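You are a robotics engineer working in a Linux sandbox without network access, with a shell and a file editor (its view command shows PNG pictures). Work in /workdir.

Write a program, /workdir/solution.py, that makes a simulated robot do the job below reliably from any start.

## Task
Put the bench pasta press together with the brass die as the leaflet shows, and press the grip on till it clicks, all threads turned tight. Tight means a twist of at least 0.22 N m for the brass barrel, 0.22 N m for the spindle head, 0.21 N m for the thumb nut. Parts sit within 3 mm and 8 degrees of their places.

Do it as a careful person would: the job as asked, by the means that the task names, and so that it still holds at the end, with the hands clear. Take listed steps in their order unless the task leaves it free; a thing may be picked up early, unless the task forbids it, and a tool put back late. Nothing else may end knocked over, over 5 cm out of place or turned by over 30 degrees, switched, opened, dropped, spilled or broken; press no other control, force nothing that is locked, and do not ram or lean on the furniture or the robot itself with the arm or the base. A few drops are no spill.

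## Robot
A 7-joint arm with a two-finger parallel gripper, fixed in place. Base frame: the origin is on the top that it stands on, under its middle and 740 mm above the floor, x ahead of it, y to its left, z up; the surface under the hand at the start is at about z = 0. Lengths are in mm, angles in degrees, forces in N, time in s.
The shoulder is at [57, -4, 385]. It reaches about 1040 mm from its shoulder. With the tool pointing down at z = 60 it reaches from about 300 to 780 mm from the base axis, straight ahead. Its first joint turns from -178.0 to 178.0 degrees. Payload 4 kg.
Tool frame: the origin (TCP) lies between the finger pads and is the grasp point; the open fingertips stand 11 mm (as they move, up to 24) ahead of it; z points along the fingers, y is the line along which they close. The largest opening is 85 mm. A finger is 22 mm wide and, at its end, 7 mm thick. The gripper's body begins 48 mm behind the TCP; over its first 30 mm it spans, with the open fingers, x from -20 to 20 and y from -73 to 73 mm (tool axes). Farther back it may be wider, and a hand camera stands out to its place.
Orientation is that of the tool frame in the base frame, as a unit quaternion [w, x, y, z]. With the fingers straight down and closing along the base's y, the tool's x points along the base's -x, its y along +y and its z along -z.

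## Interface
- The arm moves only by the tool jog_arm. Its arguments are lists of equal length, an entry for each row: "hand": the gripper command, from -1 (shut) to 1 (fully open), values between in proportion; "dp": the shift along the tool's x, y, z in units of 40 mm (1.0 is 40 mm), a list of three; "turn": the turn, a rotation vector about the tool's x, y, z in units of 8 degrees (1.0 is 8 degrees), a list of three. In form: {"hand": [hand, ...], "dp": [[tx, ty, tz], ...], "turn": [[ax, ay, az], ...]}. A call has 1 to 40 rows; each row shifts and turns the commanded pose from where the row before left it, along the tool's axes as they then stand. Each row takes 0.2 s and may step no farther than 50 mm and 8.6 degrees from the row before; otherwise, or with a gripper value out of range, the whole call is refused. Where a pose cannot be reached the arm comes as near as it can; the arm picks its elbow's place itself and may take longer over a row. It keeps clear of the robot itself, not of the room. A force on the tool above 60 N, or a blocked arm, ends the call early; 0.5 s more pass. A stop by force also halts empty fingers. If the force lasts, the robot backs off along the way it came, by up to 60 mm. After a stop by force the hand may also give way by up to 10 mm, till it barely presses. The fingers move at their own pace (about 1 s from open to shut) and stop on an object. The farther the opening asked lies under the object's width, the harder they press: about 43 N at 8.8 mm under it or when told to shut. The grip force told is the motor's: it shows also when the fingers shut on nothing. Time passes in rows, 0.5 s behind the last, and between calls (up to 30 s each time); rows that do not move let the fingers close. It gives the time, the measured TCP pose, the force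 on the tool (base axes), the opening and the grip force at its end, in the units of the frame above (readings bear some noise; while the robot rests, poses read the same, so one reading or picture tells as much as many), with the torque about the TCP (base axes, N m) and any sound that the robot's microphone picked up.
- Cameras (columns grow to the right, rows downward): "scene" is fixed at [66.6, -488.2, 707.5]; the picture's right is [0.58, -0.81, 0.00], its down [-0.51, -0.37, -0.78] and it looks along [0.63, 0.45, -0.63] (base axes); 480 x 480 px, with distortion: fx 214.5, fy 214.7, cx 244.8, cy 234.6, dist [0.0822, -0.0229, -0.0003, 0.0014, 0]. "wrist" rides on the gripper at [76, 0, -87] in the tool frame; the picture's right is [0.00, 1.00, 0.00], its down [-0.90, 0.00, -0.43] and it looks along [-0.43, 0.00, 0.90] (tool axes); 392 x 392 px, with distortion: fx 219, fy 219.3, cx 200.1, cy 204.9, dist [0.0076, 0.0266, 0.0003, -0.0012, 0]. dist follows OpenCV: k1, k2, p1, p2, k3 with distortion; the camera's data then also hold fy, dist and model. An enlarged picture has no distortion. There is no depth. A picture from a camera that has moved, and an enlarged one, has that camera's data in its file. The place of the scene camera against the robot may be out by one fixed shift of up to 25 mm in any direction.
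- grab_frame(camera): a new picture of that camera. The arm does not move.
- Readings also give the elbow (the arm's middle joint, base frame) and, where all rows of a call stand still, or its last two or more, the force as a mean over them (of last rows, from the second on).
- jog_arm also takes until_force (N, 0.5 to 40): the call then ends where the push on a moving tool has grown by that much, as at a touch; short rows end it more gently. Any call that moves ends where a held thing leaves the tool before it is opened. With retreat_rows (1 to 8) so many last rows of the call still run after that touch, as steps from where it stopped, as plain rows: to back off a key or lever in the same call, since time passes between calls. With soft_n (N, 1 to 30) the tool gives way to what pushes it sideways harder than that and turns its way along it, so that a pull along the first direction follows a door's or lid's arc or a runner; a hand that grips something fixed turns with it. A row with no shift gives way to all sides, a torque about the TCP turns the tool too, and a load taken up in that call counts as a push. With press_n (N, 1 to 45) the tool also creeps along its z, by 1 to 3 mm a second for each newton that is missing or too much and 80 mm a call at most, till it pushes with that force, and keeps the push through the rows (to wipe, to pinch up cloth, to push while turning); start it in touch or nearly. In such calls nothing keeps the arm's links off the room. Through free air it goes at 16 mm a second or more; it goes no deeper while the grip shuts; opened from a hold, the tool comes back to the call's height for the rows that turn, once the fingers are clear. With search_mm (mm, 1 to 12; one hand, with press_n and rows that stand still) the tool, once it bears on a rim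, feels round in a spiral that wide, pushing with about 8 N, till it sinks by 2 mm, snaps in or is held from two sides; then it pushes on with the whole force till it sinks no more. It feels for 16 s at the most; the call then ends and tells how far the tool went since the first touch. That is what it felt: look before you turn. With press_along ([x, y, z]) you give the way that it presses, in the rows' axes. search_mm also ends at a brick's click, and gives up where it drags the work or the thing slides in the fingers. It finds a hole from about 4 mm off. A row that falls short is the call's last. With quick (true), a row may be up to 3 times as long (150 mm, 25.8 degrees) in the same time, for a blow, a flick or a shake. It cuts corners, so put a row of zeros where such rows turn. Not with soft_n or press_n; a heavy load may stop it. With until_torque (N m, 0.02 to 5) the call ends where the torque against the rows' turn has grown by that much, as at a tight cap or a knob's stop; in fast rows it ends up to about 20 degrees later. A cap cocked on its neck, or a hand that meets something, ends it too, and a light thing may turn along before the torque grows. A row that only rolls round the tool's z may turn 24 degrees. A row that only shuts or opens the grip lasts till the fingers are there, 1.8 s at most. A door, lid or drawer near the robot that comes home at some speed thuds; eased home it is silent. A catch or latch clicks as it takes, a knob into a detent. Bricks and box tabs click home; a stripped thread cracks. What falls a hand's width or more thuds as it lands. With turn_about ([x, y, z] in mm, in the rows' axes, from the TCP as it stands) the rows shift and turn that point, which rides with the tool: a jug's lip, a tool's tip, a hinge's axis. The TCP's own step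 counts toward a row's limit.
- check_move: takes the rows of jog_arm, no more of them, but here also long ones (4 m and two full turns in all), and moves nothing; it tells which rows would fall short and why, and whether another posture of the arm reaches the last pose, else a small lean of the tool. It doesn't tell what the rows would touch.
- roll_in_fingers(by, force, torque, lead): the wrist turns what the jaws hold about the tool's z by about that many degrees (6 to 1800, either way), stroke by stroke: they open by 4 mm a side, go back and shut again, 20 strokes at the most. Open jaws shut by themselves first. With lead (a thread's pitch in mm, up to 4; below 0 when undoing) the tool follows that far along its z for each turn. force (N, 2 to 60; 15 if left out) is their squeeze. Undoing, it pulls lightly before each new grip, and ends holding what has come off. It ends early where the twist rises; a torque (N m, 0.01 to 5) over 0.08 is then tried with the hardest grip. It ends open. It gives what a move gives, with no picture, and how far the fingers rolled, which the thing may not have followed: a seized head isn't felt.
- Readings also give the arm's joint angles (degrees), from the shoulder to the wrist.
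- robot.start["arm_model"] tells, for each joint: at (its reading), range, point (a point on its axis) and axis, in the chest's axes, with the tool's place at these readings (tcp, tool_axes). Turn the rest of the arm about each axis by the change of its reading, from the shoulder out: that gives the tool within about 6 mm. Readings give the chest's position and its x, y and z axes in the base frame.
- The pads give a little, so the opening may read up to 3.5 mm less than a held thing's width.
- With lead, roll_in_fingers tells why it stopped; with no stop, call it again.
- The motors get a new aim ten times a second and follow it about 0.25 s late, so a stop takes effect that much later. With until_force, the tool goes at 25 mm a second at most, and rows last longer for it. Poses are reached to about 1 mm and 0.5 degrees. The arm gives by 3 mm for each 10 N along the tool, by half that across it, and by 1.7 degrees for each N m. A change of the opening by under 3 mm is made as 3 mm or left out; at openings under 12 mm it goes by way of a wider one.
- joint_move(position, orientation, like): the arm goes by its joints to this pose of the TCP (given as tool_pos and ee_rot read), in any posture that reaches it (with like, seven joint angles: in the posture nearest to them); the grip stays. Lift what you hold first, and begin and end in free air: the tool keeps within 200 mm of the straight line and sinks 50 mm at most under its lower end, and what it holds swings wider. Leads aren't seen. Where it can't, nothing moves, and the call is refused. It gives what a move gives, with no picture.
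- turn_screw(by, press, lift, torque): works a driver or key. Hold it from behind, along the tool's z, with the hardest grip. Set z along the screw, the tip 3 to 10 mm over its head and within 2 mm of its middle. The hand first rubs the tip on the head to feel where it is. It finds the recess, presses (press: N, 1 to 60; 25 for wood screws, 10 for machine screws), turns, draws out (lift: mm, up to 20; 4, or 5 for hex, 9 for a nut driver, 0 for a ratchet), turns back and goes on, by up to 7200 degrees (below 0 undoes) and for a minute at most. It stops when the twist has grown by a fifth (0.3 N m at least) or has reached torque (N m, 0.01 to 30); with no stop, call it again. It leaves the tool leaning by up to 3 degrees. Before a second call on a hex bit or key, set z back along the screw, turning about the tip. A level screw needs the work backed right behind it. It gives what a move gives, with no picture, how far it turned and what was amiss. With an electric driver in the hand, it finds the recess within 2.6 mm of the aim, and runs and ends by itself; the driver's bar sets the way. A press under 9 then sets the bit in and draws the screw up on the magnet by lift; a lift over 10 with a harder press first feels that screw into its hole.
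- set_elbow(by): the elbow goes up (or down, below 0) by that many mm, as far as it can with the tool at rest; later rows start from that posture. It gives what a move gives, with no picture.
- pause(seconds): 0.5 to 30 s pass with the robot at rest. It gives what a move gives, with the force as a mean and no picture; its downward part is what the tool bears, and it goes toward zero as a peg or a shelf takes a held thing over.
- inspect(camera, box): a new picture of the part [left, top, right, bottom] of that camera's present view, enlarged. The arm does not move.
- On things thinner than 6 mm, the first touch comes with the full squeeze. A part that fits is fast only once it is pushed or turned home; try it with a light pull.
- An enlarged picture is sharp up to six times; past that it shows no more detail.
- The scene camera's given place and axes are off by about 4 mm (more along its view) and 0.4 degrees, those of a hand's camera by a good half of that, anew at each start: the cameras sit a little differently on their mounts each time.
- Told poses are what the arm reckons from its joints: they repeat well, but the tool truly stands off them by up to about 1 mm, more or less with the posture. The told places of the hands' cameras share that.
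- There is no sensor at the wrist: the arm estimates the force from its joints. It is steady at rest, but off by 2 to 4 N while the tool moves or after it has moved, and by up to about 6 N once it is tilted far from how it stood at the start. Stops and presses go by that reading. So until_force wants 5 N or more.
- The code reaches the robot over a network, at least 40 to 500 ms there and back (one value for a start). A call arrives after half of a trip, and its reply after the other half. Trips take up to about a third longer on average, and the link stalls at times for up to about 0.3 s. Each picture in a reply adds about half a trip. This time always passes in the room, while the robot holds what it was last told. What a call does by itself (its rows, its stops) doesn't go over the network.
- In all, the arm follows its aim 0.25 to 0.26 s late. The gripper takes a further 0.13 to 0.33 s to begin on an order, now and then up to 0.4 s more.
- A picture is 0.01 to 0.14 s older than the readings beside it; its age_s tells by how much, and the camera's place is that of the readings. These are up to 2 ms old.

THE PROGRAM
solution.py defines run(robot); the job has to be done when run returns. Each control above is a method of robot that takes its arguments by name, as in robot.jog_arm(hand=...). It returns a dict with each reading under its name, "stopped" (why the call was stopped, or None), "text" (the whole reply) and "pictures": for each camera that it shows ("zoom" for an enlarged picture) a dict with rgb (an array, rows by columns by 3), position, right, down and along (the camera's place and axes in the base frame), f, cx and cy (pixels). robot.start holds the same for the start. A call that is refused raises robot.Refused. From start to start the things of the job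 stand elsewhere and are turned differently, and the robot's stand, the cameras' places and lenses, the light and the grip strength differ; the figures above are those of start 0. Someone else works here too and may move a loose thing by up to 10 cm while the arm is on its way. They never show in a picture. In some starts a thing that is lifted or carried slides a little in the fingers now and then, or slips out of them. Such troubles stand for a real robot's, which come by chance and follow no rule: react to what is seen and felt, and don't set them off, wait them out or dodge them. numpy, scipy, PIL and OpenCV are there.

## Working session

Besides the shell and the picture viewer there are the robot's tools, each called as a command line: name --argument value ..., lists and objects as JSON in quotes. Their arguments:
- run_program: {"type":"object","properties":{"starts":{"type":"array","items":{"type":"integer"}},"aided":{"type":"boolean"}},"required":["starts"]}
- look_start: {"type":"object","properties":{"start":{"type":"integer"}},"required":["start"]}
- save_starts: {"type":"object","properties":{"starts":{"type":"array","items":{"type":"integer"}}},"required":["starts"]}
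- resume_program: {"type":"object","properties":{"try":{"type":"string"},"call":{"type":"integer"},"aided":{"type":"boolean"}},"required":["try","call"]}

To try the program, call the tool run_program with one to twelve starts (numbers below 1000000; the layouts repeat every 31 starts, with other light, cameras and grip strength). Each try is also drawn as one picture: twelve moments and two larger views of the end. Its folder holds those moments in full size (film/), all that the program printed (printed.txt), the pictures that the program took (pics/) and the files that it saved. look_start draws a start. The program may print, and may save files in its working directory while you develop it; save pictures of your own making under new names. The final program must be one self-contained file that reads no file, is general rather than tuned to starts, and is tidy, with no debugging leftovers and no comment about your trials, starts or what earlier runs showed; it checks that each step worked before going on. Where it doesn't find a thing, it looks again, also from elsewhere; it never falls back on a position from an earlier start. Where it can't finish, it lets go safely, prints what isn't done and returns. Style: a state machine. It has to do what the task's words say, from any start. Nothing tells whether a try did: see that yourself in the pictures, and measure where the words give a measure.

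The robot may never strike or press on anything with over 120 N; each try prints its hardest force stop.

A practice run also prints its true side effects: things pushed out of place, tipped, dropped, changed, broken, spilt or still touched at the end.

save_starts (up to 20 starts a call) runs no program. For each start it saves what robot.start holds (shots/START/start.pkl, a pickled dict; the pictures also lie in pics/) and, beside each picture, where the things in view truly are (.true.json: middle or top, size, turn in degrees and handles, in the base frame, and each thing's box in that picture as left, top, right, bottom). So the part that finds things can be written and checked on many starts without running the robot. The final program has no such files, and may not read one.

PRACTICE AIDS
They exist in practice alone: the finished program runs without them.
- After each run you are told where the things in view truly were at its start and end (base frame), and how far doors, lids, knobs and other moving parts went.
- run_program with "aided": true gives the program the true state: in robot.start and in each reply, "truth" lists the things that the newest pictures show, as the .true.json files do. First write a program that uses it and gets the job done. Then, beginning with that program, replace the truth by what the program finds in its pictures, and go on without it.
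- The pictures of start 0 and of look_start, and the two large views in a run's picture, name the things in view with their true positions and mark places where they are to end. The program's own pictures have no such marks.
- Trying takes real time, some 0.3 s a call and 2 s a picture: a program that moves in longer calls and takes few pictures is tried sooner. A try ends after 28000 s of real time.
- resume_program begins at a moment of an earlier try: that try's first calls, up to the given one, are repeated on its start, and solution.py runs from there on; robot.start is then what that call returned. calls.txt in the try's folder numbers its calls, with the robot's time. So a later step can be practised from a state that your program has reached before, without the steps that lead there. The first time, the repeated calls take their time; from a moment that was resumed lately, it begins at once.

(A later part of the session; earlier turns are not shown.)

View /workdir/tmp/m.png

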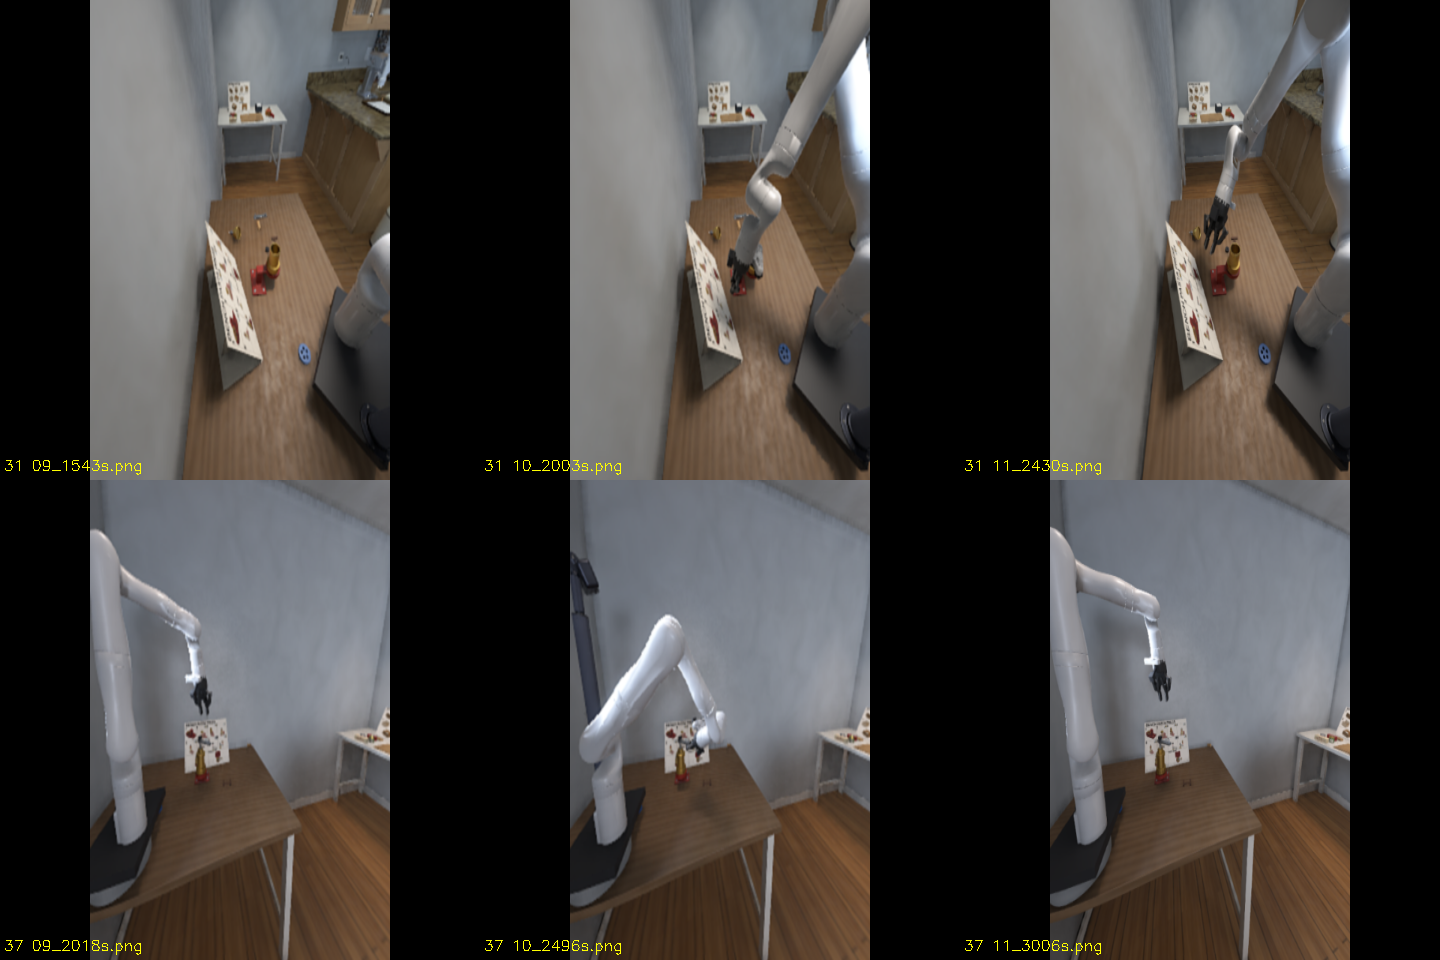

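```bash
cd /workdir; cp data/final_b.py solution.py; md5sum solution.py; ls src dev data | head -100; wc -l src/*; cat dev/build.sh
```

```text
bc034cb7a9364420f19e09b797f29048  solution.py
data:
b032
b033
b034
b035
b036
b037
b039
b042
b043
b044
b057
ck
final_a.py
final_b.py
hand
leaflets.pkl
meas1
r028
sq
src_a
src_b
survey
touch.pkl
worlds.pkl
worlds17.pkl

dev:
base.py
build.sh
dm.py
drops.py
dry.py
dry_notch.py
dry_tidy.py
dry_touch.py
dry_under.py
dv.py
ed.py
homes_check.py
keep.sh
kin.py
lay.py
lint.py
log.sh
meas.py
meas2.py
meas3.py
mont.py
off.py
pic.py
seq.py
stats.py
sv.py
t_collect.py
t_common.py
t_creep.py
t_drop.py
t_head.py
t_held.py
t_hide.py
t_jm.py
t_leaf.py
t_m1.py
t_m2.py
t_m3.py
t_m4.py
t_m5.py
t_m6.py
t_m7.py
t_m8.py
t_m9.py
t_notch.py
t_perch.py
t_rec.py
t_res.py
t_restore.py
t_survey.py
t_tidy.py
tomo.py
views.py
wide.py

src:
00_head.py
10_shapes.py
20_kit.py
30_fit.py
35_find.py
40_kin.py
45_space.py
50_arm.py
55_debug.py
60_plan.py
65_bench.py
70_job.py
    90 src/00_head.py
   200 src/10_shapes.py
    38 src/20_kit.py
   154 src/30_fit.py
   350 src/35_find.py
    93 src/40_kin.py
   164 src/45_space.py
   188 src/50_arm.py
    13 src/55_debug.py
   294 src/60_plan.py
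   152 src/65_bench.py
   732 src/70_job.py
  2468 total
#!/bin/bash
# build.sh [extras]: debug build; build.sh final: stripped build
cd /workdir; cat src/*.py > lib.py
if [ "$1" = final ]; then grep -v '  #D$' lib.py > solution.py; else cat lib.py $@ > solution.py; fi
```

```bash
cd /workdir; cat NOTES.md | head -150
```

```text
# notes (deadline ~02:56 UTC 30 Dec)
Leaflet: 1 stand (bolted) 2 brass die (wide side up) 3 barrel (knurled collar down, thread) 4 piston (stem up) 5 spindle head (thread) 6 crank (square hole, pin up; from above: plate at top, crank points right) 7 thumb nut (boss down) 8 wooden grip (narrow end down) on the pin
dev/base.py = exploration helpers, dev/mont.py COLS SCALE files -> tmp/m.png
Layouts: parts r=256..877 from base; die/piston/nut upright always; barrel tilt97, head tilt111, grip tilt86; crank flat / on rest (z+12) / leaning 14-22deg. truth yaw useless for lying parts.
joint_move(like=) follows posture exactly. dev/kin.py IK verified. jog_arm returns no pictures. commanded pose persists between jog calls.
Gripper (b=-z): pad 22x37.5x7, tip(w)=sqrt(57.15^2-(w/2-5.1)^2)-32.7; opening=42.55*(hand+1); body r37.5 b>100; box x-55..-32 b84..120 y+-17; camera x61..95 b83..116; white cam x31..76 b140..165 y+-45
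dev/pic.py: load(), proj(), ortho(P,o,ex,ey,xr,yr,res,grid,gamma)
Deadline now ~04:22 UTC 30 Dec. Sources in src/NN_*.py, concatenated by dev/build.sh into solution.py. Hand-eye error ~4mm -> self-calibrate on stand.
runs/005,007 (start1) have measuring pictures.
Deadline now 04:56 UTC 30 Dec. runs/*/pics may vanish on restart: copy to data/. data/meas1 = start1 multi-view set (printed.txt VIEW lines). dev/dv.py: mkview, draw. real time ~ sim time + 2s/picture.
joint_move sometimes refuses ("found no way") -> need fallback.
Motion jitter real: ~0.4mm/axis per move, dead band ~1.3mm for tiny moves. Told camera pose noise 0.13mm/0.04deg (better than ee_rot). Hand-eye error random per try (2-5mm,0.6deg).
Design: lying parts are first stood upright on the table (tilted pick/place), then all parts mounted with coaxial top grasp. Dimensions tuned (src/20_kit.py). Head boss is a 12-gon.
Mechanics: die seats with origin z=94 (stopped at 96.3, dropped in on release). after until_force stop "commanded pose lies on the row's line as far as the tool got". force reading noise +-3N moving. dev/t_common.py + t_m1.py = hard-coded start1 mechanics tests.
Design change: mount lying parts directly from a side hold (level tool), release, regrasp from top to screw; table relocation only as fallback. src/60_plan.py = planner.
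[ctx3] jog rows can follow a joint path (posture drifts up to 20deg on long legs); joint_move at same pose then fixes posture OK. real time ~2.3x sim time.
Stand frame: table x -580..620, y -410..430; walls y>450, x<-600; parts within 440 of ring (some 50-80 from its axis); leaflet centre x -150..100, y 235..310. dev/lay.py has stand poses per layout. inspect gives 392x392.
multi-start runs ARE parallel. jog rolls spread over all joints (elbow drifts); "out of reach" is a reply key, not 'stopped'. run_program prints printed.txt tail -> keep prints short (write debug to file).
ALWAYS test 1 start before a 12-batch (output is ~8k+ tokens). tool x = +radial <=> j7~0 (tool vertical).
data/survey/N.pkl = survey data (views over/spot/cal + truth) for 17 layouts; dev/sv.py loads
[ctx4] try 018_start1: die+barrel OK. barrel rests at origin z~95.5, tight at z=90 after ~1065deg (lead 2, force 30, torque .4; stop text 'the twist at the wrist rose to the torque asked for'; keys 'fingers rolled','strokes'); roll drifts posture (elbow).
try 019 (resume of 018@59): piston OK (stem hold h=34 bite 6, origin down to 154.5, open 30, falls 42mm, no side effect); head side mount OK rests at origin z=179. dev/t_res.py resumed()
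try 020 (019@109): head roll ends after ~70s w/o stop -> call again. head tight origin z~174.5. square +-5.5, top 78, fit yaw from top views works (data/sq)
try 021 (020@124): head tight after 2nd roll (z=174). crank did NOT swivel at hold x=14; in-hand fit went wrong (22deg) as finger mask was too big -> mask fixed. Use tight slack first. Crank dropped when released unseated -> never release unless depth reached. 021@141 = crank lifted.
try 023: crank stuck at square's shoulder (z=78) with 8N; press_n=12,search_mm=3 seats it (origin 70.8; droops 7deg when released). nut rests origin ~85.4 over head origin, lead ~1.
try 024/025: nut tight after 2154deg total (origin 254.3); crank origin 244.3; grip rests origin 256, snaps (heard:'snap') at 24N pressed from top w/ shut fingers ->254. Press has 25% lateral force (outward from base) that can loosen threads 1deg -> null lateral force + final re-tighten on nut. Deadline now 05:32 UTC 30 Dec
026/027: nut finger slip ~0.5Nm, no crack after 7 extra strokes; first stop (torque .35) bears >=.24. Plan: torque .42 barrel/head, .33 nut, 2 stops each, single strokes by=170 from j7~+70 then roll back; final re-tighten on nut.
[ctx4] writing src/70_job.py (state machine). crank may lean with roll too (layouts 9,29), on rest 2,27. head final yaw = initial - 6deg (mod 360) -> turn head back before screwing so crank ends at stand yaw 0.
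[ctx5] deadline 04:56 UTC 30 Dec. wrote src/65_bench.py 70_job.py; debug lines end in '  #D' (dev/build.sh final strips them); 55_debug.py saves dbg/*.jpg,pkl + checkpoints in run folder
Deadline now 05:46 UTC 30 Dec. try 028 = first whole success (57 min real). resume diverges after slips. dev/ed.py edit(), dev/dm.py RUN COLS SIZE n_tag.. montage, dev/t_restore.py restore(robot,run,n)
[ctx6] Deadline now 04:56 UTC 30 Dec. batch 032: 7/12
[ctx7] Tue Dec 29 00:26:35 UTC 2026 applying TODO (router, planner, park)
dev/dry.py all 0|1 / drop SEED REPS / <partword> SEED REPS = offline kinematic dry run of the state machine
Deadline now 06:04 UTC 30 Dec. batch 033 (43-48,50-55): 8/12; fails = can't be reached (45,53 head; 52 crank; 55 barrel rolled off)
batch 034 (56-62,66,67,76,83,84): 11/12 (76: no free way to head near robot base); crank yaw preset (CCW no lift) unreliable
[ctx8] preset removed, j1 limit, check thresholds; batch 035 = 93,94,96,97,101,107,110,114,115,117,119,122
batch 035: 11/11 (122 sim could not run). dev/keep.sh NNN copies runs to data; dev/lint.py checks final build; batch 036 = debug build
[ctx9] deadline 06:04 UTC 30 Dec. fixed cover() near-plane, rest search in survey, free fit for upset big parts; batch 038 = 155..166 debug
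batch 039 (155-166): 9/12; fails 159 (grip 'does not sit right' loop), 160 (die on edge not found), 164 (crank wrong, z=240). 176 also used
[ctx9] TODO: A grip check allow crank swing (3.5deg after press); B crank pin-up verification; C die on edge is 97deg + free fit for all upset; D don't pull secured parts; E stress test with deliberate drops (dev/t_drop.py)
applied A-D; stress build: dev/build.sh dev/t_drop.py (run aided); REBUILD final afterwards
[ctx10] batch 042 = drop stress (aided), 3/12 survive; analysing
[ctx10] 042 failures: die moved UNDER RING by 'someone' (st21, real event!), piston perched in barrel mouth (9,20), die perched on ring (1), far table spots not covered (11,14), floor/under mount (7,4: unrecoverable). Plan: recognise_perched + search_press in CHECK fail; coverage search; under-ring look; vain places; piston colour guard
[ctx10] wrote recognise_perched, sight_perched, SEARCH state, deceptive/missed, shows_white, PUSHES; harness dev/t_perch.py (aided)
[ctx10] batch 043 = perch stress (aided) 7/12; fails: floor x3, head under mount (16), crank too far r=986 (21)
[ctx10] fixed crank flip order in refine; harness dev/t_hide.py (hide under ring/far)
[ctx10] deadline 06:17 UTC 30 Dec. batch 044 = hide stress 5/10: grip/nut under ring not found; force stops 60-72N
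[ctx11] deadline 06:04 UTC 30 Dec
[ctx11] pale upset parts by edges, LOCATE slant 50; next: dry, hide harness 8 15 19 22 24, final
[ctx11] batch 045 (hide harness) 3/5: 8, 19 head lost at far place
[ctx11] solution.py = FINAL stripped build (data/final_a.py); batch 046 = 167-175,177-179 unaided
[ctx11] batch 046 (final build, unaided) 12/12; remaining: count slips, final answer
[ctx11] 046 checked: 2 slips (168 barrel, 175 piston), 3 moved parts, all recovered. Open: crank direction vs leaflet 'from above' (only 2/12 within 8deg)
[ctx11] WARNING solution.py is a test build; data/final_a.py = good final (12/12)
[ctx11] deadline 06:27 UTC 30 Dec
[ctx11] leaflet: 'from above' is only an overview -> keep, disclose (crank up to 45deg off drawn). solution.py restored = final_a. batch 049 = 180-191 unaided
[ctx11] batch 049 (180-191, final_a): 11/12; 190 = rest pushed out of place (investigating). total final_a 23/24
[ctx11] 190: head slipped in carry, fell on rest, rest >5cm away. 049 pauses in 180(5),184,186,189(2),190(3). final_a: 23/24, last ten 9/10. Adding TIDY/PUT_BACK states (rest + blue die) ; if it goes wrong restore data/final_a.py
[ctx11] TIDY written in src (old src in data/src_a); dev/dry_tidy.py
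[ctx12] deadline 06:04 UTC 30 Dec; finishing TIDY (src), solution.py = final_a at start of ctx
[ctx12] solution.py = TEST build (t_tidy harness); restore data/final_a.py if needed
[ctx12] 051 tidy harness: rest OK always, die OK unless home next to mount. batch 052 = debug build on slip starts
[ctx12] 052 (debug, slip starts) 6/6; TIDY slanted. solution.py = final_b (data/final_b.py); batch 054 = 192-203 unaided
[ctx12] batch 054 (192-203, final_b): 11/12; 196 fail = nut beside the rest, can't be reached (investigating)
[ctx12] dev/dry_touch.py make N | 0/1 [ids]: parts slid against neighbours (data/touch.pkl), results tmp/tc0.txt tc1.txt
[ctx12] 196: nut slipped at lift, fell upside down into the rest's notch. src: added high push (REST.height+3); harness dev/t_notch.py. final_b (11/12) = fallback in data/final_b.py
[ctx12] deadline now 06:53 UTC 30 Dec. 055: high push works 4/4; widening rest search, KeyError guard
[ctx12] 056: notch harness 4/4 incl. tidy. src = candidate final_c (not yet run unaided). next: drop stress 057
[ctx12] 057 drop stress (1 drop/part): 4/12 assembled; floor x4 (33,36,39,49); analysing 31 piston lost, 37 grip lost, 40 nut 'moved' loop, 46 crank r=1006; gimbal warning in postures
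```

```bash
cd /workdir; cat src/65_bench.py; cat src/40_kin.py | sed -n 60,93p
```

```text
# ---------------------------------------------------------------- the steps of the leaflet, and what is on the bench

@dataclass
class Thread:
    """The hold for turning a part, the thread's pitch, and the twist to stop at."""

    hold: Hold
    lead: float
    torque: float


@dataclass
class Step:
    """The heights of a part's underside as it begins to go on, as it is let go, and at home."""

    shape: Shape
    entry: float
    rest: float
    home: float
    thread: Thread = None

    @property
    def slides_home(self):
        return self.rest - self.home > 10


STEPS = [
    Step(DIE, 100, 95.5, 94),
    Step(BARREL, 112, 96, 90, Thread(hold_at(Z * 80, 54.8, 12), 2, 0.42)),
    Step(PISTON, 186, 158, 112),
    Step(HEAD, 186, 179.3, 173.4, Thread(hold_at(Z * 31, 39, 6), 2, 0.42)),
    Step(CRANK, 267, 244.3, 244.3),
    Step(NUT, 267, 259.6, 254.3, Thread(hold_at(Z * 15, 27.6, 6), 1, 0.33)),
    Step(GRIP, 272.3, 256.3, 254.3)]
STEP_OF = {step.shape: step for step in STEPS}


class Bench:
    """What is known of the things on the bench."""

    def __init__(self):
        self.fixtures = {ROBOT_MOUNT: Thing(ROBOT_MOUNT, np.eye(4))}
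        self.mounted = {}
        self.loose = {}
        self.upset = set()
        self.missed = []
        self.homes = {}
        self.fallen = False

    @property
    def stand(self):
        return self.fixtures[STAND]

    @property
    def stack(self):
        return [self.stand, *self.mounted.values()]

    def set_stand(self, stand):
        self.fixtures.update({STAND: stand, WALLS: Thing(WALLS, stand.pose)})

    def things(self, without=None):
        everything = [*self.fixtures.values(), *self.mounted.values(), *self.loose.values()]
        return [thing for thing in everything if thing.shape is not without]

    def hiders(self, *without):
        """The things that may stand between the camera and some others."""
        return [thing for thing in self.things(WALLS) if thing.shape not in without]

    def standing(self):
        """The tall things that stay where they are."""
        return self.hiders(REST, *self.loose)

    def on_table(self, point):
        x, y, _ = carry(inverse(self.stand.pose), point)
        return -600 < x < 620 and -415 < y < 420

    def table_marks(self):
        """Points spread over those parts of the table that have nothing on them or over them."""
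        grid = carry(self.stand.pose, np.array([(x, y, 15.0) for x in range(-560, 601, 60) for y in range(-390, 391, 60)]))
        return grid[clearance(grid[:, None] + Z * np.arange(0, 300, 30)[:, None], 0.0, self.standing()) > 20]

    def deceptive(self, thing):
        """Whether a thing was twice not found at a place where it had seemed to be."""
        return sum(other.shape is thing.shape and math.dist(other.middle, thing.middle) < 25 for other in self.missed) > 1

    def note(self, thing):
        """Takes down where a loose thing is; whatever was thought to be there has gone."""
        self.loose = {shape: other for shape, other in self.loose.items() if np.linalg.norm(other.middle - thing.middle) > 20}
        self.loose[thing.shape] = thing
        self.note_home(thing)

    def note_fall(self, shape):
        """Takes down that a part has fallen: it may lie in any way now, and may have knocked other things away."""
        self.upset.add(shape)
        self.fallen = True

    def note_home(self, thing):
        """Takes down where a thing stands that is no part of the press, unless a falling part may have moved it already."""
        if thing.shape not in STEP_OF and not self.fallen:
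            self.homes.setdefault(thing.shape, thing)

    def way_home(self, thing):
        """The shift and the turn that bring such a thing back to where it stood."""
        home = self.homes[thing.shape]
        yaw = wrap(bearing(home.pose[:3, 0]) - bearing(thing.pose[:3, 0]), 180) if thing.shape in ANGULAR else 0.0
        return home.place - thing.place, yaw

    def seats(self, shape, height):
        """The poses that a part can have at a height over its place, in sets, the best set first."""
        place = carry(self.mounted[CRANK].pose, X * CRANK_THROW) if shape is GRIP else self.stand.place
        place = place * [1, 1, 0] + Z * height
        if shape is not CRANK:
            return [np.array([pose(place, turn(Z, yaw)) for yaw in range(0, 360, 15)])]
        shown = bearing(self.stand.pose[:3, 0])
        nearest = shown + wrap(bearing(self.mounted[HEAD].pose[:3, 0]) - shown, 90)
        return [np.array([pose(place, turn(Z, nearest + yaw)) for yaw in yaws]) for yaws in ((0,), (90, 180, 270))]

    def free_spot(self, part):
        """A free piece of the table in easy reach where a part could be left."""
        grid = carry(self.stand.pose, np.array([(x, y, 0.0) for x in range(-400, 401, 30) for y in range(-280, 141, 30)]))
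        room = clearance(grid[:, None] + Z * [[10], [90]], 0.0, self.things(part.shape), 150.0)
        awkward = unhandiness(grid) + np.abs(np.linalg.norm(grid, axis=1) - BEST_REACH) / 4
        return grid[np.argmax(room - awkward - np.linalg.norm(grid - part.middle, axis=1) / 15)]

    def homing(self, thing):
        """The free poses at and round the place where a thing stood, in sets, the nearest first."""
        shift, yaw = self.way_home(thing)
        axes, sets = turn(Z, yaw + bearing(thing.pose[:3, 0])), []
        for off, sides in ((0, [0]), (15, range(0, 360, 30)), (30, range(0, 360, 30))):
            goals = [pose(thing.place + shift + heading(side) * off + Z * 2.5, axes) for side in sides]
            room = clearance(np.array([carry(goal, thing.shape.corners) for goal in goals]), 0.0, self.things(thing.shape))
            sets.append(np.array(goals)[room > 2])
        return [goals for goals in sets if len(goals)]

    def parking(self, part):
        """The poses in which a part could be left on the table, in sets, the handiest first.

        The crank may also be left on a slant, from which it sinks flat.
        """
        if part.shape in self.homes:
            return self.homing(part)
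        spot, sets = self.free_spot(part), []
        lies = [lie[:2] for lie in LIES[part.shape]]
        if part.shape is CRANK:
            lies += [(tilt, 0) for tilt in (30, -30, 50, -50, 65, -65)] + [(0, 55), (0, -55)]
        for tilt, roll in sorted(lies, key=lambda lie: abs(lie[0]) + 1.3 * abs(lie[1])):
            spins = range(0, 360, 15) if tilt % 180 and part.shape is not CRANK else [0]
            rests = [resting(part.shape, tilt, roll, 2.5) @ pose(axes=turn(Z, spin)) for spin in spins]
            sets.append(np.array([pose(spot, turn(Z, yaw)) @ rest for yaw in range(0, 360, 15) for rest in rests]))
        return sets


                + np.maximum(1 - np.abs(q[:, 5]) / 20, 0) + np.maximum(1 - q[:, 3] / 35, 0))

    def effort(self, q, start):
        """The strain of postures, with the trouble of getting to them."""
        return self.strain(q) + np.abs(q - start).max(1) / 400 + 0.5 * (q[:, 5] * start[5] < 0)

    def postures(self, tools, swivels=(0, -18, 18, -36, 36)):
        """All postures that reach the tool poses, with the index of the pose of each."""
        tools = np.reshape(tools, (-1, 4, 4))
        p, R = tools[:, :3, 3], tools[:, :3, :3]
        reach = p - self.hand * R[:, :, 2] - self.shoulder
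        span = np.linalg.norm(reach, axis=1)
        index = np.repeat(np.flatnonzero((span < self.upper + self.fore - 2) & (span > 230)), len(swivels))
        if not len(index):
            return np.zeros((0, 7)), index
        reach, span = reach[index], span[index]
        swivel = np.resize(np.radians(swivels), len(index))
        bend = np.arccos((span ** 2 - self.upper ** 2 - self.fore ** 2) / (2 * self.upper * self.fore))
        rise = np.arcsin(self.fore * np.sin(bend) / span)
        aim = np.column_stack([np.arctan2(reach[:, 1], reach[:, 0]), np.arccos(reach[:, 2] / span), swivel])
        upper = Rot.from_euler("ZYZ", aim) * Rot.from_euler("Y", -rise[:, None])
        wrist = (upper * Rot.from_euler("Y", bend[:, None])).inv() * Rot.from_matrix(R[index] @ self.upright_tool.T)
        both = lambda r: [r.as_euler("ZYZ", degrees=True) * [1, s, 1] + [t, 0, t] for s, t in ((1, 0), (-1, 180))]
        q = np.vstack([np.column_stack([a, np.degrees(bend), b]) for a in both(upper) for b in both(wrist)])
        q = wrap(q * [1, 1, -1, 1, -1, 1, -1])
        index = np.tile(index, 4)
        facing = np.abs(q[:, 2]) < 100
        q, index = q[facing], index[facing]
        q, good = self.polish(q, p[index], R[index])
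        q = wrap(q)
        good &= self.margin(q).min(1) > 2
        return q[good], index[good]
```

```bash
cd /workdir; sed -n 1,380p src/70_job.py
```

```text
# ---------------------------------------------------------------- moving, looking and handling

HOVER = 12.0
STROKE = 170.0


class Worker:
    """The arm at the bench: what the states of the job do with it."""

    def __init__(self, robot):
        self.arm, self.bench = Arm(robot), Bench()
        self.model = self.arm.model
        self.held, self.held_width = None, 0.0

    # ---- moving

    def router(self):
        return Router(self.model, self.bench.things(), round(self.arm.opening), self.held)

    def try_travel(self, postures, costs):
        """Goes to the cheapest of some postures to which a way is free; gives its index, or None."""
        router = self.router()
        for k in np.argsort(costs)[:8]:
            for _ in range(3):
                stops = np.isfinite(costs[k]) and router.route(self.arm.joints, postures[k])
                if not stops:
                    break
                if self.arm.follow(stops):
                    return k
        return None

    def travel(self, postures, costs):
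        index = self.try_travel(postures, costs)
        if index is None:
            self.clear_away()
            raise Setback("there is no free way for the arm")
        return index

    def go_near(self, tool, posture):
        """Goes to a tool pose in a posture like the given one, or else in any; tells whether it found a way."""
        alike, good = self.model.polish(posture[None], tool[None, :3, 3], tool[None, :3, :3], 6)
        q = np.vstack([alike[good], self.model.postures(tool)[0]])
        costs = np.where(arm_room(self.model, q, self.bench.things()) > 5, np.abs(q - posture).max(1), np.inf)
        return self.try_travel(q, costs) is not None

    def go_above(self, point, wrist):
        """Goes with the tool pointing down to a point, with the last joint at a given angle."""
        q, _ = self.model.postures(pose(point, axes_from(-Z, point)))
        costs = self.model.strain(q)
        q[:, 6] = wrist
        self.travel(q, costs)

    def clear_away(self, far=60.0, **options):
        """Moves the hand, with what it holds, in a straight line into the freest space above or behind it."""
        router, tool = self.router(), self.arm.aim
        ways = [Z, -tool[:3, 2], *(unit(heading(side) + Z * rise) for rise in (2, 0.6, 0.15) for side in range(0, 360, 30))]
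        lines = np.array([[pose(way * s) @ tool for s in np.linspace(0, far, 9)[1:]] for way in ways])
        rooms = np.minimum(router.tool_room(lines.reshape(-1, 4, 4)), 12).reshape(len(ways), -1)
        q, good = self.model.polish(np.tile(self.arm.joints, (len(ways), 1)), lines[:, -1, :3, 3], lines[:, -1, :3, :3], 6)
        good &= (self.model.margin(q).min(1) > 2) & (arm_room(self.model, q, router.things) > 5)
        merits = rooms.min(1) + rooms.mean(1) + 12 * np.array(ways)[:, 2] + 8 * np.minimum(rooms.min(1) + 2, 0) + 100 * good
        return self.arm.glide(lines[np.argmax(merits), -1], 60, **options)

    def back_out(self, opening):
        """Opens the fingers and draws them straight back."""
        self.arm.set_opening(opening)
        self.held = None
        self.arm.glide(self.arm.aim @ pose(-Z * STAND_OFF))

    def lower(self):
        """Lowers the held part straight down till it touches, and lets go of it."""
        self.arm.glide(pose(-Z * self.arm.aim[2, 3]) @ self.arm.aim, 25, until_force=6)
        self.back_out(self.held_width + 16)

    # ---- looking

    def look_at(self, subject, distance, slant, earlier=()):
        """Goes where the camera has a clear sight of a thing, from another side than in the earlier views."""
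        tools, misses = viewpoints(subject.middle, distance, slant)
        eyes = tools[:, :3, :3] @ CAMERA_PLACE + tools[:, :3, 3]
        for view in earlier:
            misses += 3 * (unit(eyes - subject.middle) @ unit(view.eye - subject.middle) > 0.92)
        router = self.router()
        free = np.flatnonzero(router.tool_room(tools) > router.ROOM)
        q, index = self.model.postures(tools[free], (0, -25, 25))
        index = free[index]
        marks = carry(subject.pose, subject.shape.corners[::len(subject.shape.corners) // 25 + 1])
        hiders = self.bench.hiders(subject.shape)
        hidden = cache(lambda eye: 1 - in_sight(marks, np.array(eye), hiders, 6).mean())
        costs = misses[index] + self.model.effort(q, self.arm.joints) + [9 * hidden(tuple(eye)) for eye in eyes[index].round()]
        costs[np.minimum(arm_room(self.model, q, router.things), self_room(self.model, q)) < router.ROOM] = np.inf
        self.travel(q, costs)

    def picture_of(self, thing):
        return self.arm.picture(thing.middle, 1.1 * thing.shape.radius + 12)

    def sweep(self, found, centre=None, radius=np.inf):
        """Looks closely at what could be loose things in the camera's view, or at those round a centre and at that centre.

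        `found` has the evidence for the things seen so far.
        """
        bench, view = self.bench, self.arm.picture()
        shapes = [shape for shape in LIES if shape not in bench.mounted]
        known = lambda: [bench.loose[shape] for shape in found]
        points = [point for point in likely_parts(view, bench.standing() + known())
                  if bench.on_table(point) and (centre is None or math.dist(point[:2], centre[:2]) < radius)]
        for point in points[:14] + ([] if centre is None else [centre]):
            if view.shows(view.project(point[None]), view.cover(known(), 3))[0]:
                close = self.arm.picture(point, 85)
                close.blocked |= close.cover(bench.standing(), 4)
                thing, result = recognise(close, point, shapes, bench.upset) or (None, None)
                if centre is not None: note('spot',close,[thing or Thing(NUT,pose(point))],result or Fit(None,None))  #D
                log('spot',close.n,point,thing and (thing.shape.name,thing.middle,round(result.score,2),round(result.evidence)))  #D
                if thing and result.evidence > found.get(thing.shape, 0) and not bench.deceptive(thing):
                    found[thing.shape] = result.evidence
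                    bench.note(thing)
                    for gone in found.keys() - bench.loose.keys():
                        del found[gone]
        return view

    def sight_rest(self, point):
        """Takes down where the crank's rest is, if it is near a point."""
        rest = recognise_rest(self.arm.picture(point, 140), point, self.bench.hiders(REST))
        if rest:
            self.bench.fixtures[REST] = rest
            self.bench.note_home(rest)
            note('rest',SEEN[-1],[rest],Fit(None,None),rest.middle)  #D

    def seek_rest(self, view, points):
        """Searches round those of some points that a view shows, one by one, till the crank's rest is known."""
        for point in points[view.shows(view.project(points))]:
            if REST not in self.bench.fixtures:
                self.sight_rest(point)

    def sight_bystander(self, thing):
        """Finds the crank's rest or the spare die anew, at or round the place where it should be."""
        bench, shape = self.bench, thing.shape
        bench.loose.pop(shape, None)
        if shape is REST:
            bench.fixtures.pop(REST, None)
            rings = [heading(side) * far for far, step in ((0, 360), (150, 60), (280, 30)) for side in range(0, 360, step)]
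            self.seek_rest(self.arm.picture(), thing.middle + rings)
            if REST in bench.fixtures:
                bench.loose[REST] = bench.fixtures.pop(REST)
        else:
            self.sweep({}, thing.middle, 400)
        if shape not in bench.loose:
            raise Setback(f"the {shape.name} is not where it stood")
        return bench.loose[shape]

    def sight_stack(self, view, point, things):
        """The shift that takes a point on some mounted things to where the view shows it; none if the held part hides them."""
        hiders = self.bench.hiders(*(thing.shape for thing in things)) + ([self.in_hand] if self.held else [])
        result = fit(things, [view], pose(point), [2, 2, 0.3, 0, 0, 0], 2, hiders)
        note('stack',view,things,result,result.motion[:3,3])  #D
        if self.held and (result.length < 150 or result.score < 0.35):
            return np.zeros(3)
        if result.score < 0.3:
            raise Setback(f"the {things[-1].shape.name} doesn't show where it should be")
        return result.motion[:3, 3] * [1, 1, 0]

    def sight_perched(self, part):
        """Looks from three sides for a part that was meant to be mounted; takes it down as loose if it lies on the press."""
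        bench, shape, views = self.bench, part.shape, []
        bench.loose[shape] = raised = part.moved(pose(Z * (STEP_OF[shape].entry - part.place[2])))
        point = raised.place + Z * min(shape.middle[2], 30)
        for _ in range(3):
            self.look_at(raised, 240, 38, views)
            views.append(self.arm.picture(point, shape.radius + 55))
        for v in views: note('perchview',v,[part],Fit(None,None),point,v.truth.get(part.shape.name,{}).get('centre'),v.truth.get(part.shape.name,{}).get('tilt'))  #D
        del bench.loose[shape]
        if seen := recognise_perched(shape, views, point, bench.stack):
            bench.loose[shape] = seen
            note('perched',views[-1],[seen],Fit(None,None),seen.middle,round(angle_between(seen.axis,Z)))  #D

    def sight_square(self, views):
        """Measures how the spindle head is turned, from its square."""
        head, tries = self.bench.mounted[HEAD], []
        head = head.moved(pose(self.sight_stack(views[-1], carry(head.pose, SQUARE.middle), [head])))
        for yaw in range(0, 90, 10):
            square = Thing(SQUARE, pose(head.place, turn(Z, yaw)))
            result = fit([square], views, pose(square.middle), [0.4, 0.4, 0.4, 0, 0, 5], 0.7, [head])
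            tries.append((result.score, bearing(square.moved(result.motion).pose[:3, 0])))
        log('square',np.round(np.array(tries)*[100,1]).astype(int).tolist(),'stand',round(bearing(self.bench.stand.pose[:3,0]),1))  #D
        self.bench.mounted[HEAD].pose[:3, :3] = turn(Z, max(tries)[1])

    # ---- handling

    @property
    def in_hand(self):
        return self.held.moved(self.arm.tool)

    @property
    def hold(self):
        return Hold(inverse(self.held.pose), self.held_width)

    def holding(self):
        return -4.5 < self.arm.opening - self.held_width < 3

    def measure_held(self, view=None):
        """Measures how the held part sits in the fingers."""
        if not self.holding():
            raise Setback(f"the {self.held.shape.name} has left the fingers")
        tool, part = self.arm.tool, self.in_hand
        view, pads = view or self.picture_of(part), tool @ pose(Z * (fingertip(self.held_width) - 8))
        seen, result = measure_between_pads(part, view, pads, self.bench.hiders())
        note('held',view,[seen],result,measure_between_pads.tries,np.array(gap(pads, seen.pose @ inverse(part.pose) @ pads)),seen.place)  #D
        if result.score > 0.35:
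            self.held = seen.moved(inverse(tool))
        elif result.length > 4 * part.shape.radius:
            raise Setback(f"the {part.shape.name} doesn't show in the fingers")

    def bring_over(self, goal_sets, rise):
        """Brings the held part to a height over the best of some poses; gives the Reach for that pose, or None."""
        planner = Planner(self.model, self.bench.things())
        for goals in goal_sets:
            reach = planner.set_down(self.hold, goals, self.arm.joints)
            if reach and self.go_near(pose(Z * rise) @ reach.tool, reach.posture):
                return reach
        return None

    def surround(self, part):
        """Puts the open fingers round a threaded part from above, with the wrist wound back for a stroke; gives their pose."""
        arm, hold = self.arm, STEP_OF[part.shape].thread.hold
        arm.set_opening(hold.width + 16)
        tools = np.array([part.pose @ hold.spun(angle).tool for angle in range(0, 360, 30)])
        q, index = self.model.postures(pose(Z * (part.shape.height + 55 - hold.tool[2, 3])) @ tools)
        grasp = tools[index[self.travel(q, self.model.strain(q) + np.abs(q[:, 6] - STROKE / 2) / 30)]]
        grasp = pose(self.sight_stack(self.picture_of(part), part.middle, [part])) @ grasp
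        if arm.glide(grasp, 25, until_force=12):
            raise Setback(f"the fingers met something on their way round the {part.shape.name}")
        return grasp

    def screw(self, part):
        """Turns a threaded part till the twist has stopped two strokes in a row; tells whether it did."""
        arm, step = self.arm, STEP_OF[part.shape]
        thread = step.thread
        grasp = self.surround(part)
        posture, lowest, stops = arm.joints, step.home + thread.hold.tool[2, 3], 0
        for _ in range(math.ceil((step.rest - step.home) / thread.lead * 360 / STROKE) + 8):
            stops = stops + 1 if arm.stroke(STROKE, lead=thread.lead, torque=thread.torque) else 0
            if stops == 2:
                break
            grasp[2, 3] = np.clip(arm.tool[2, 3], lowest, max(lowest, grasp[2, 3]))
            arm.rewind(grasp, posture)
        arm.glide(pose(Z * (part.shape.height + 55 - thread.hold.tool[2, 3])) @ arm.aim)
        return stops == 2


# ---------------------------------------------------------------- the job

class State(Enum):
    FIND_STAND = auto()
    CALIBRATE = auto()
    SURVEY = auto()
    SEARCH = auto()
    LOCATE = auto()
    TAKE = auto()
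    NUDGE = auto()
    PARK = auto()
    MOUNT = auto()
    CHECK = auto()
    FASTEN = auto()
    PRESS = auto()
    TIDY = auto()
    RECOVER = auto()
    FINISH = auto()
    GIVE_UP = auto()
    DONE = auto()


class Job(Worker):
    """The state machine: each state has a method of its name that does the work and gives the next state."""

    PATIENCE = 14
    TROUBLES = Setback, ValueError, LookupError, cv2.error  # a picture or a plan with nothing in it raises one of the last three

    def __init__(self, robot):
        super().__init__(robot)
        self.calibrated = False
        self.checked = True
        self.secured = set()
        self.failed_grasps, self.failed_holds = [], []
        self.last_seen = None
        self.setbacks, self.trouble = Counter(), ""

    def run(self):
        state = State.FIND_STAND
        while state is not State.DONE:
            log('=====',state.name,len(self.bench.mounted),'t',self.arm.reading['t'],'call',COUNT[0]); checkpoint(self,state)  #D
            try:
                state = getattr(self, state.name.lower())()
            except self.TROUBLES as setback:
                log('SETBACK',setback); print(round(self.arm.reading['t']),COUNT[0],state.name,setback)  #D
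                state = self.detour(State.RECOVER, str(setback))

    @property
    def detours(self):
        """How often the present step has not gone the straight way."""
        return self.setbacks[len(self.secured)]

    def detour(self, state, trouble):
        """Takes down a trouble; gives the state that deals with it, unless the present step has had too many."""
        self.trouble = trouble
        self.setbacks[len(self.secured)] += 1
        return state if self.detours <= self.PATIENCE else State.GIVE_UP

    @property
    def step(self):
        """The step whose part goes on next."""
        return STEPS[len(self.bench.mounted)]

    @property
    def subject(self):
        """The shape that is handled next: a part of the press or, once that is together, a thing to be put back."""
        return next(iter(self.bench.homes)) if GRIP in self.secured else self.step.shape

    def next_task(self):
        """The state that carries the job on from how things stand."""
        if STAND not in self.bench.fixtures:
            return State.FIND_STAND
        if not self.calibrated:
            return State.CALIBRATE
        top = self.bench.stack[-1].shape
        if top is not STAND and not self.checked:
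            return State.CHECK
        if top is not STAND and top not in self.secured:
            return State.PRESS if top is GRIP else State.FASTEN
        if top is GRIP:
            return State.TIDY if self.bench.fallen and self.bench.homes else State.FINISH
        return State.LOCATE if self.step.shape in self.bench.loose else State.SURVEY

    def presume_mounted(self, part_pose=None):
        """Counts the next part as let go on the press, which has yet to be checked."""
        step = self.step
        height = step.rest if step.thread or step.shape is GRIP else step.home
        seat = self.bench.seats(step.shape, height)[0][0]
        self.bench.loose.pop(step.shape, None)
        self.bench.mounted[step.shape] = Thing(step.shape, seat if part_pose is None else pose(seat[:3, 3], part_pose[:3, :3]))
        self.checked = False

    def find_stand(self):
        """Looks for the stand from where the hand is, then all round from higher up, then from either side."""
        start = self.arm.tool[:3, 3] * [1, 1, 0]
        stations = [(turn(Z, side) @ start + Z * 450, wrist) for side in (0, -35, 35) for wrist in (90, -30, -150)]
        for station in [None, *stations]:
            if station:
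                self.go_above(*station)
            for point in likely_stands(self.arm.picture()):
                stand = recognise_stand(self.arm.picture(point, 170), point)
                if stand:
                    self.bench.set_stand(stand)
                    return State.CALIBRATE
        raise Setback("the stand is nowhere to be seen")

    def calibrate(self):
        """Measures the stand, and with it how the camera sits on the hand, from five sides."""
        stand, side, views = self.bench.stand, np.copysign(1, self.arm.joints[6]), []
        for height, wrist in ((470, 135), (470, -15), (170, -15), (170, -135), (170, 105)):
            self.go_above(stand.place + Z * height, side * wrist)
            views.append(self.arm.picture(stand.place + Z * 95, 55 if height < 200 else 70))
        result = fit([stand], views, pose(stand.place + Z * 90), [8, 8, 0, 0, 0, 3], 5, camera_slack=(3, 0.4))
        note('cal',views[-1],[stand.moved(result.motion)],result,result.camera[:3,3],stand.moved(result.motion).place)  #D
        if result.score < 0.4:
            del self.bench.fixtures[STAND]
            raise Setback("what looked like the stand doesn't measure like it")
        self.arm.mount_error = self.arm.mount_error @ result.camera
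        self.bench.set_stand(stand.moved(result.motion))
        self.calibrated = True
        return State.SURVEY

    def survey(self):
        """Looks for the next part where it was last seen, or else for all loose things from over the stand."""
        arm, bench, shape = self.arm, self.bench, self.step.shape
        stand, found = bench.stand, {}
        pieces = sorted(((x, y, 0) for x in range(-320, 321, 160) for y in (-220, -60, 100)), key=np.linalg.norm)
        if self.last_seen is not None:
            below = self.last_seen * [1, 1, 0]
            self.look_at(Thing(shape, pose(below)), 380, 0)
            self.sweep(found, below, 300)
```

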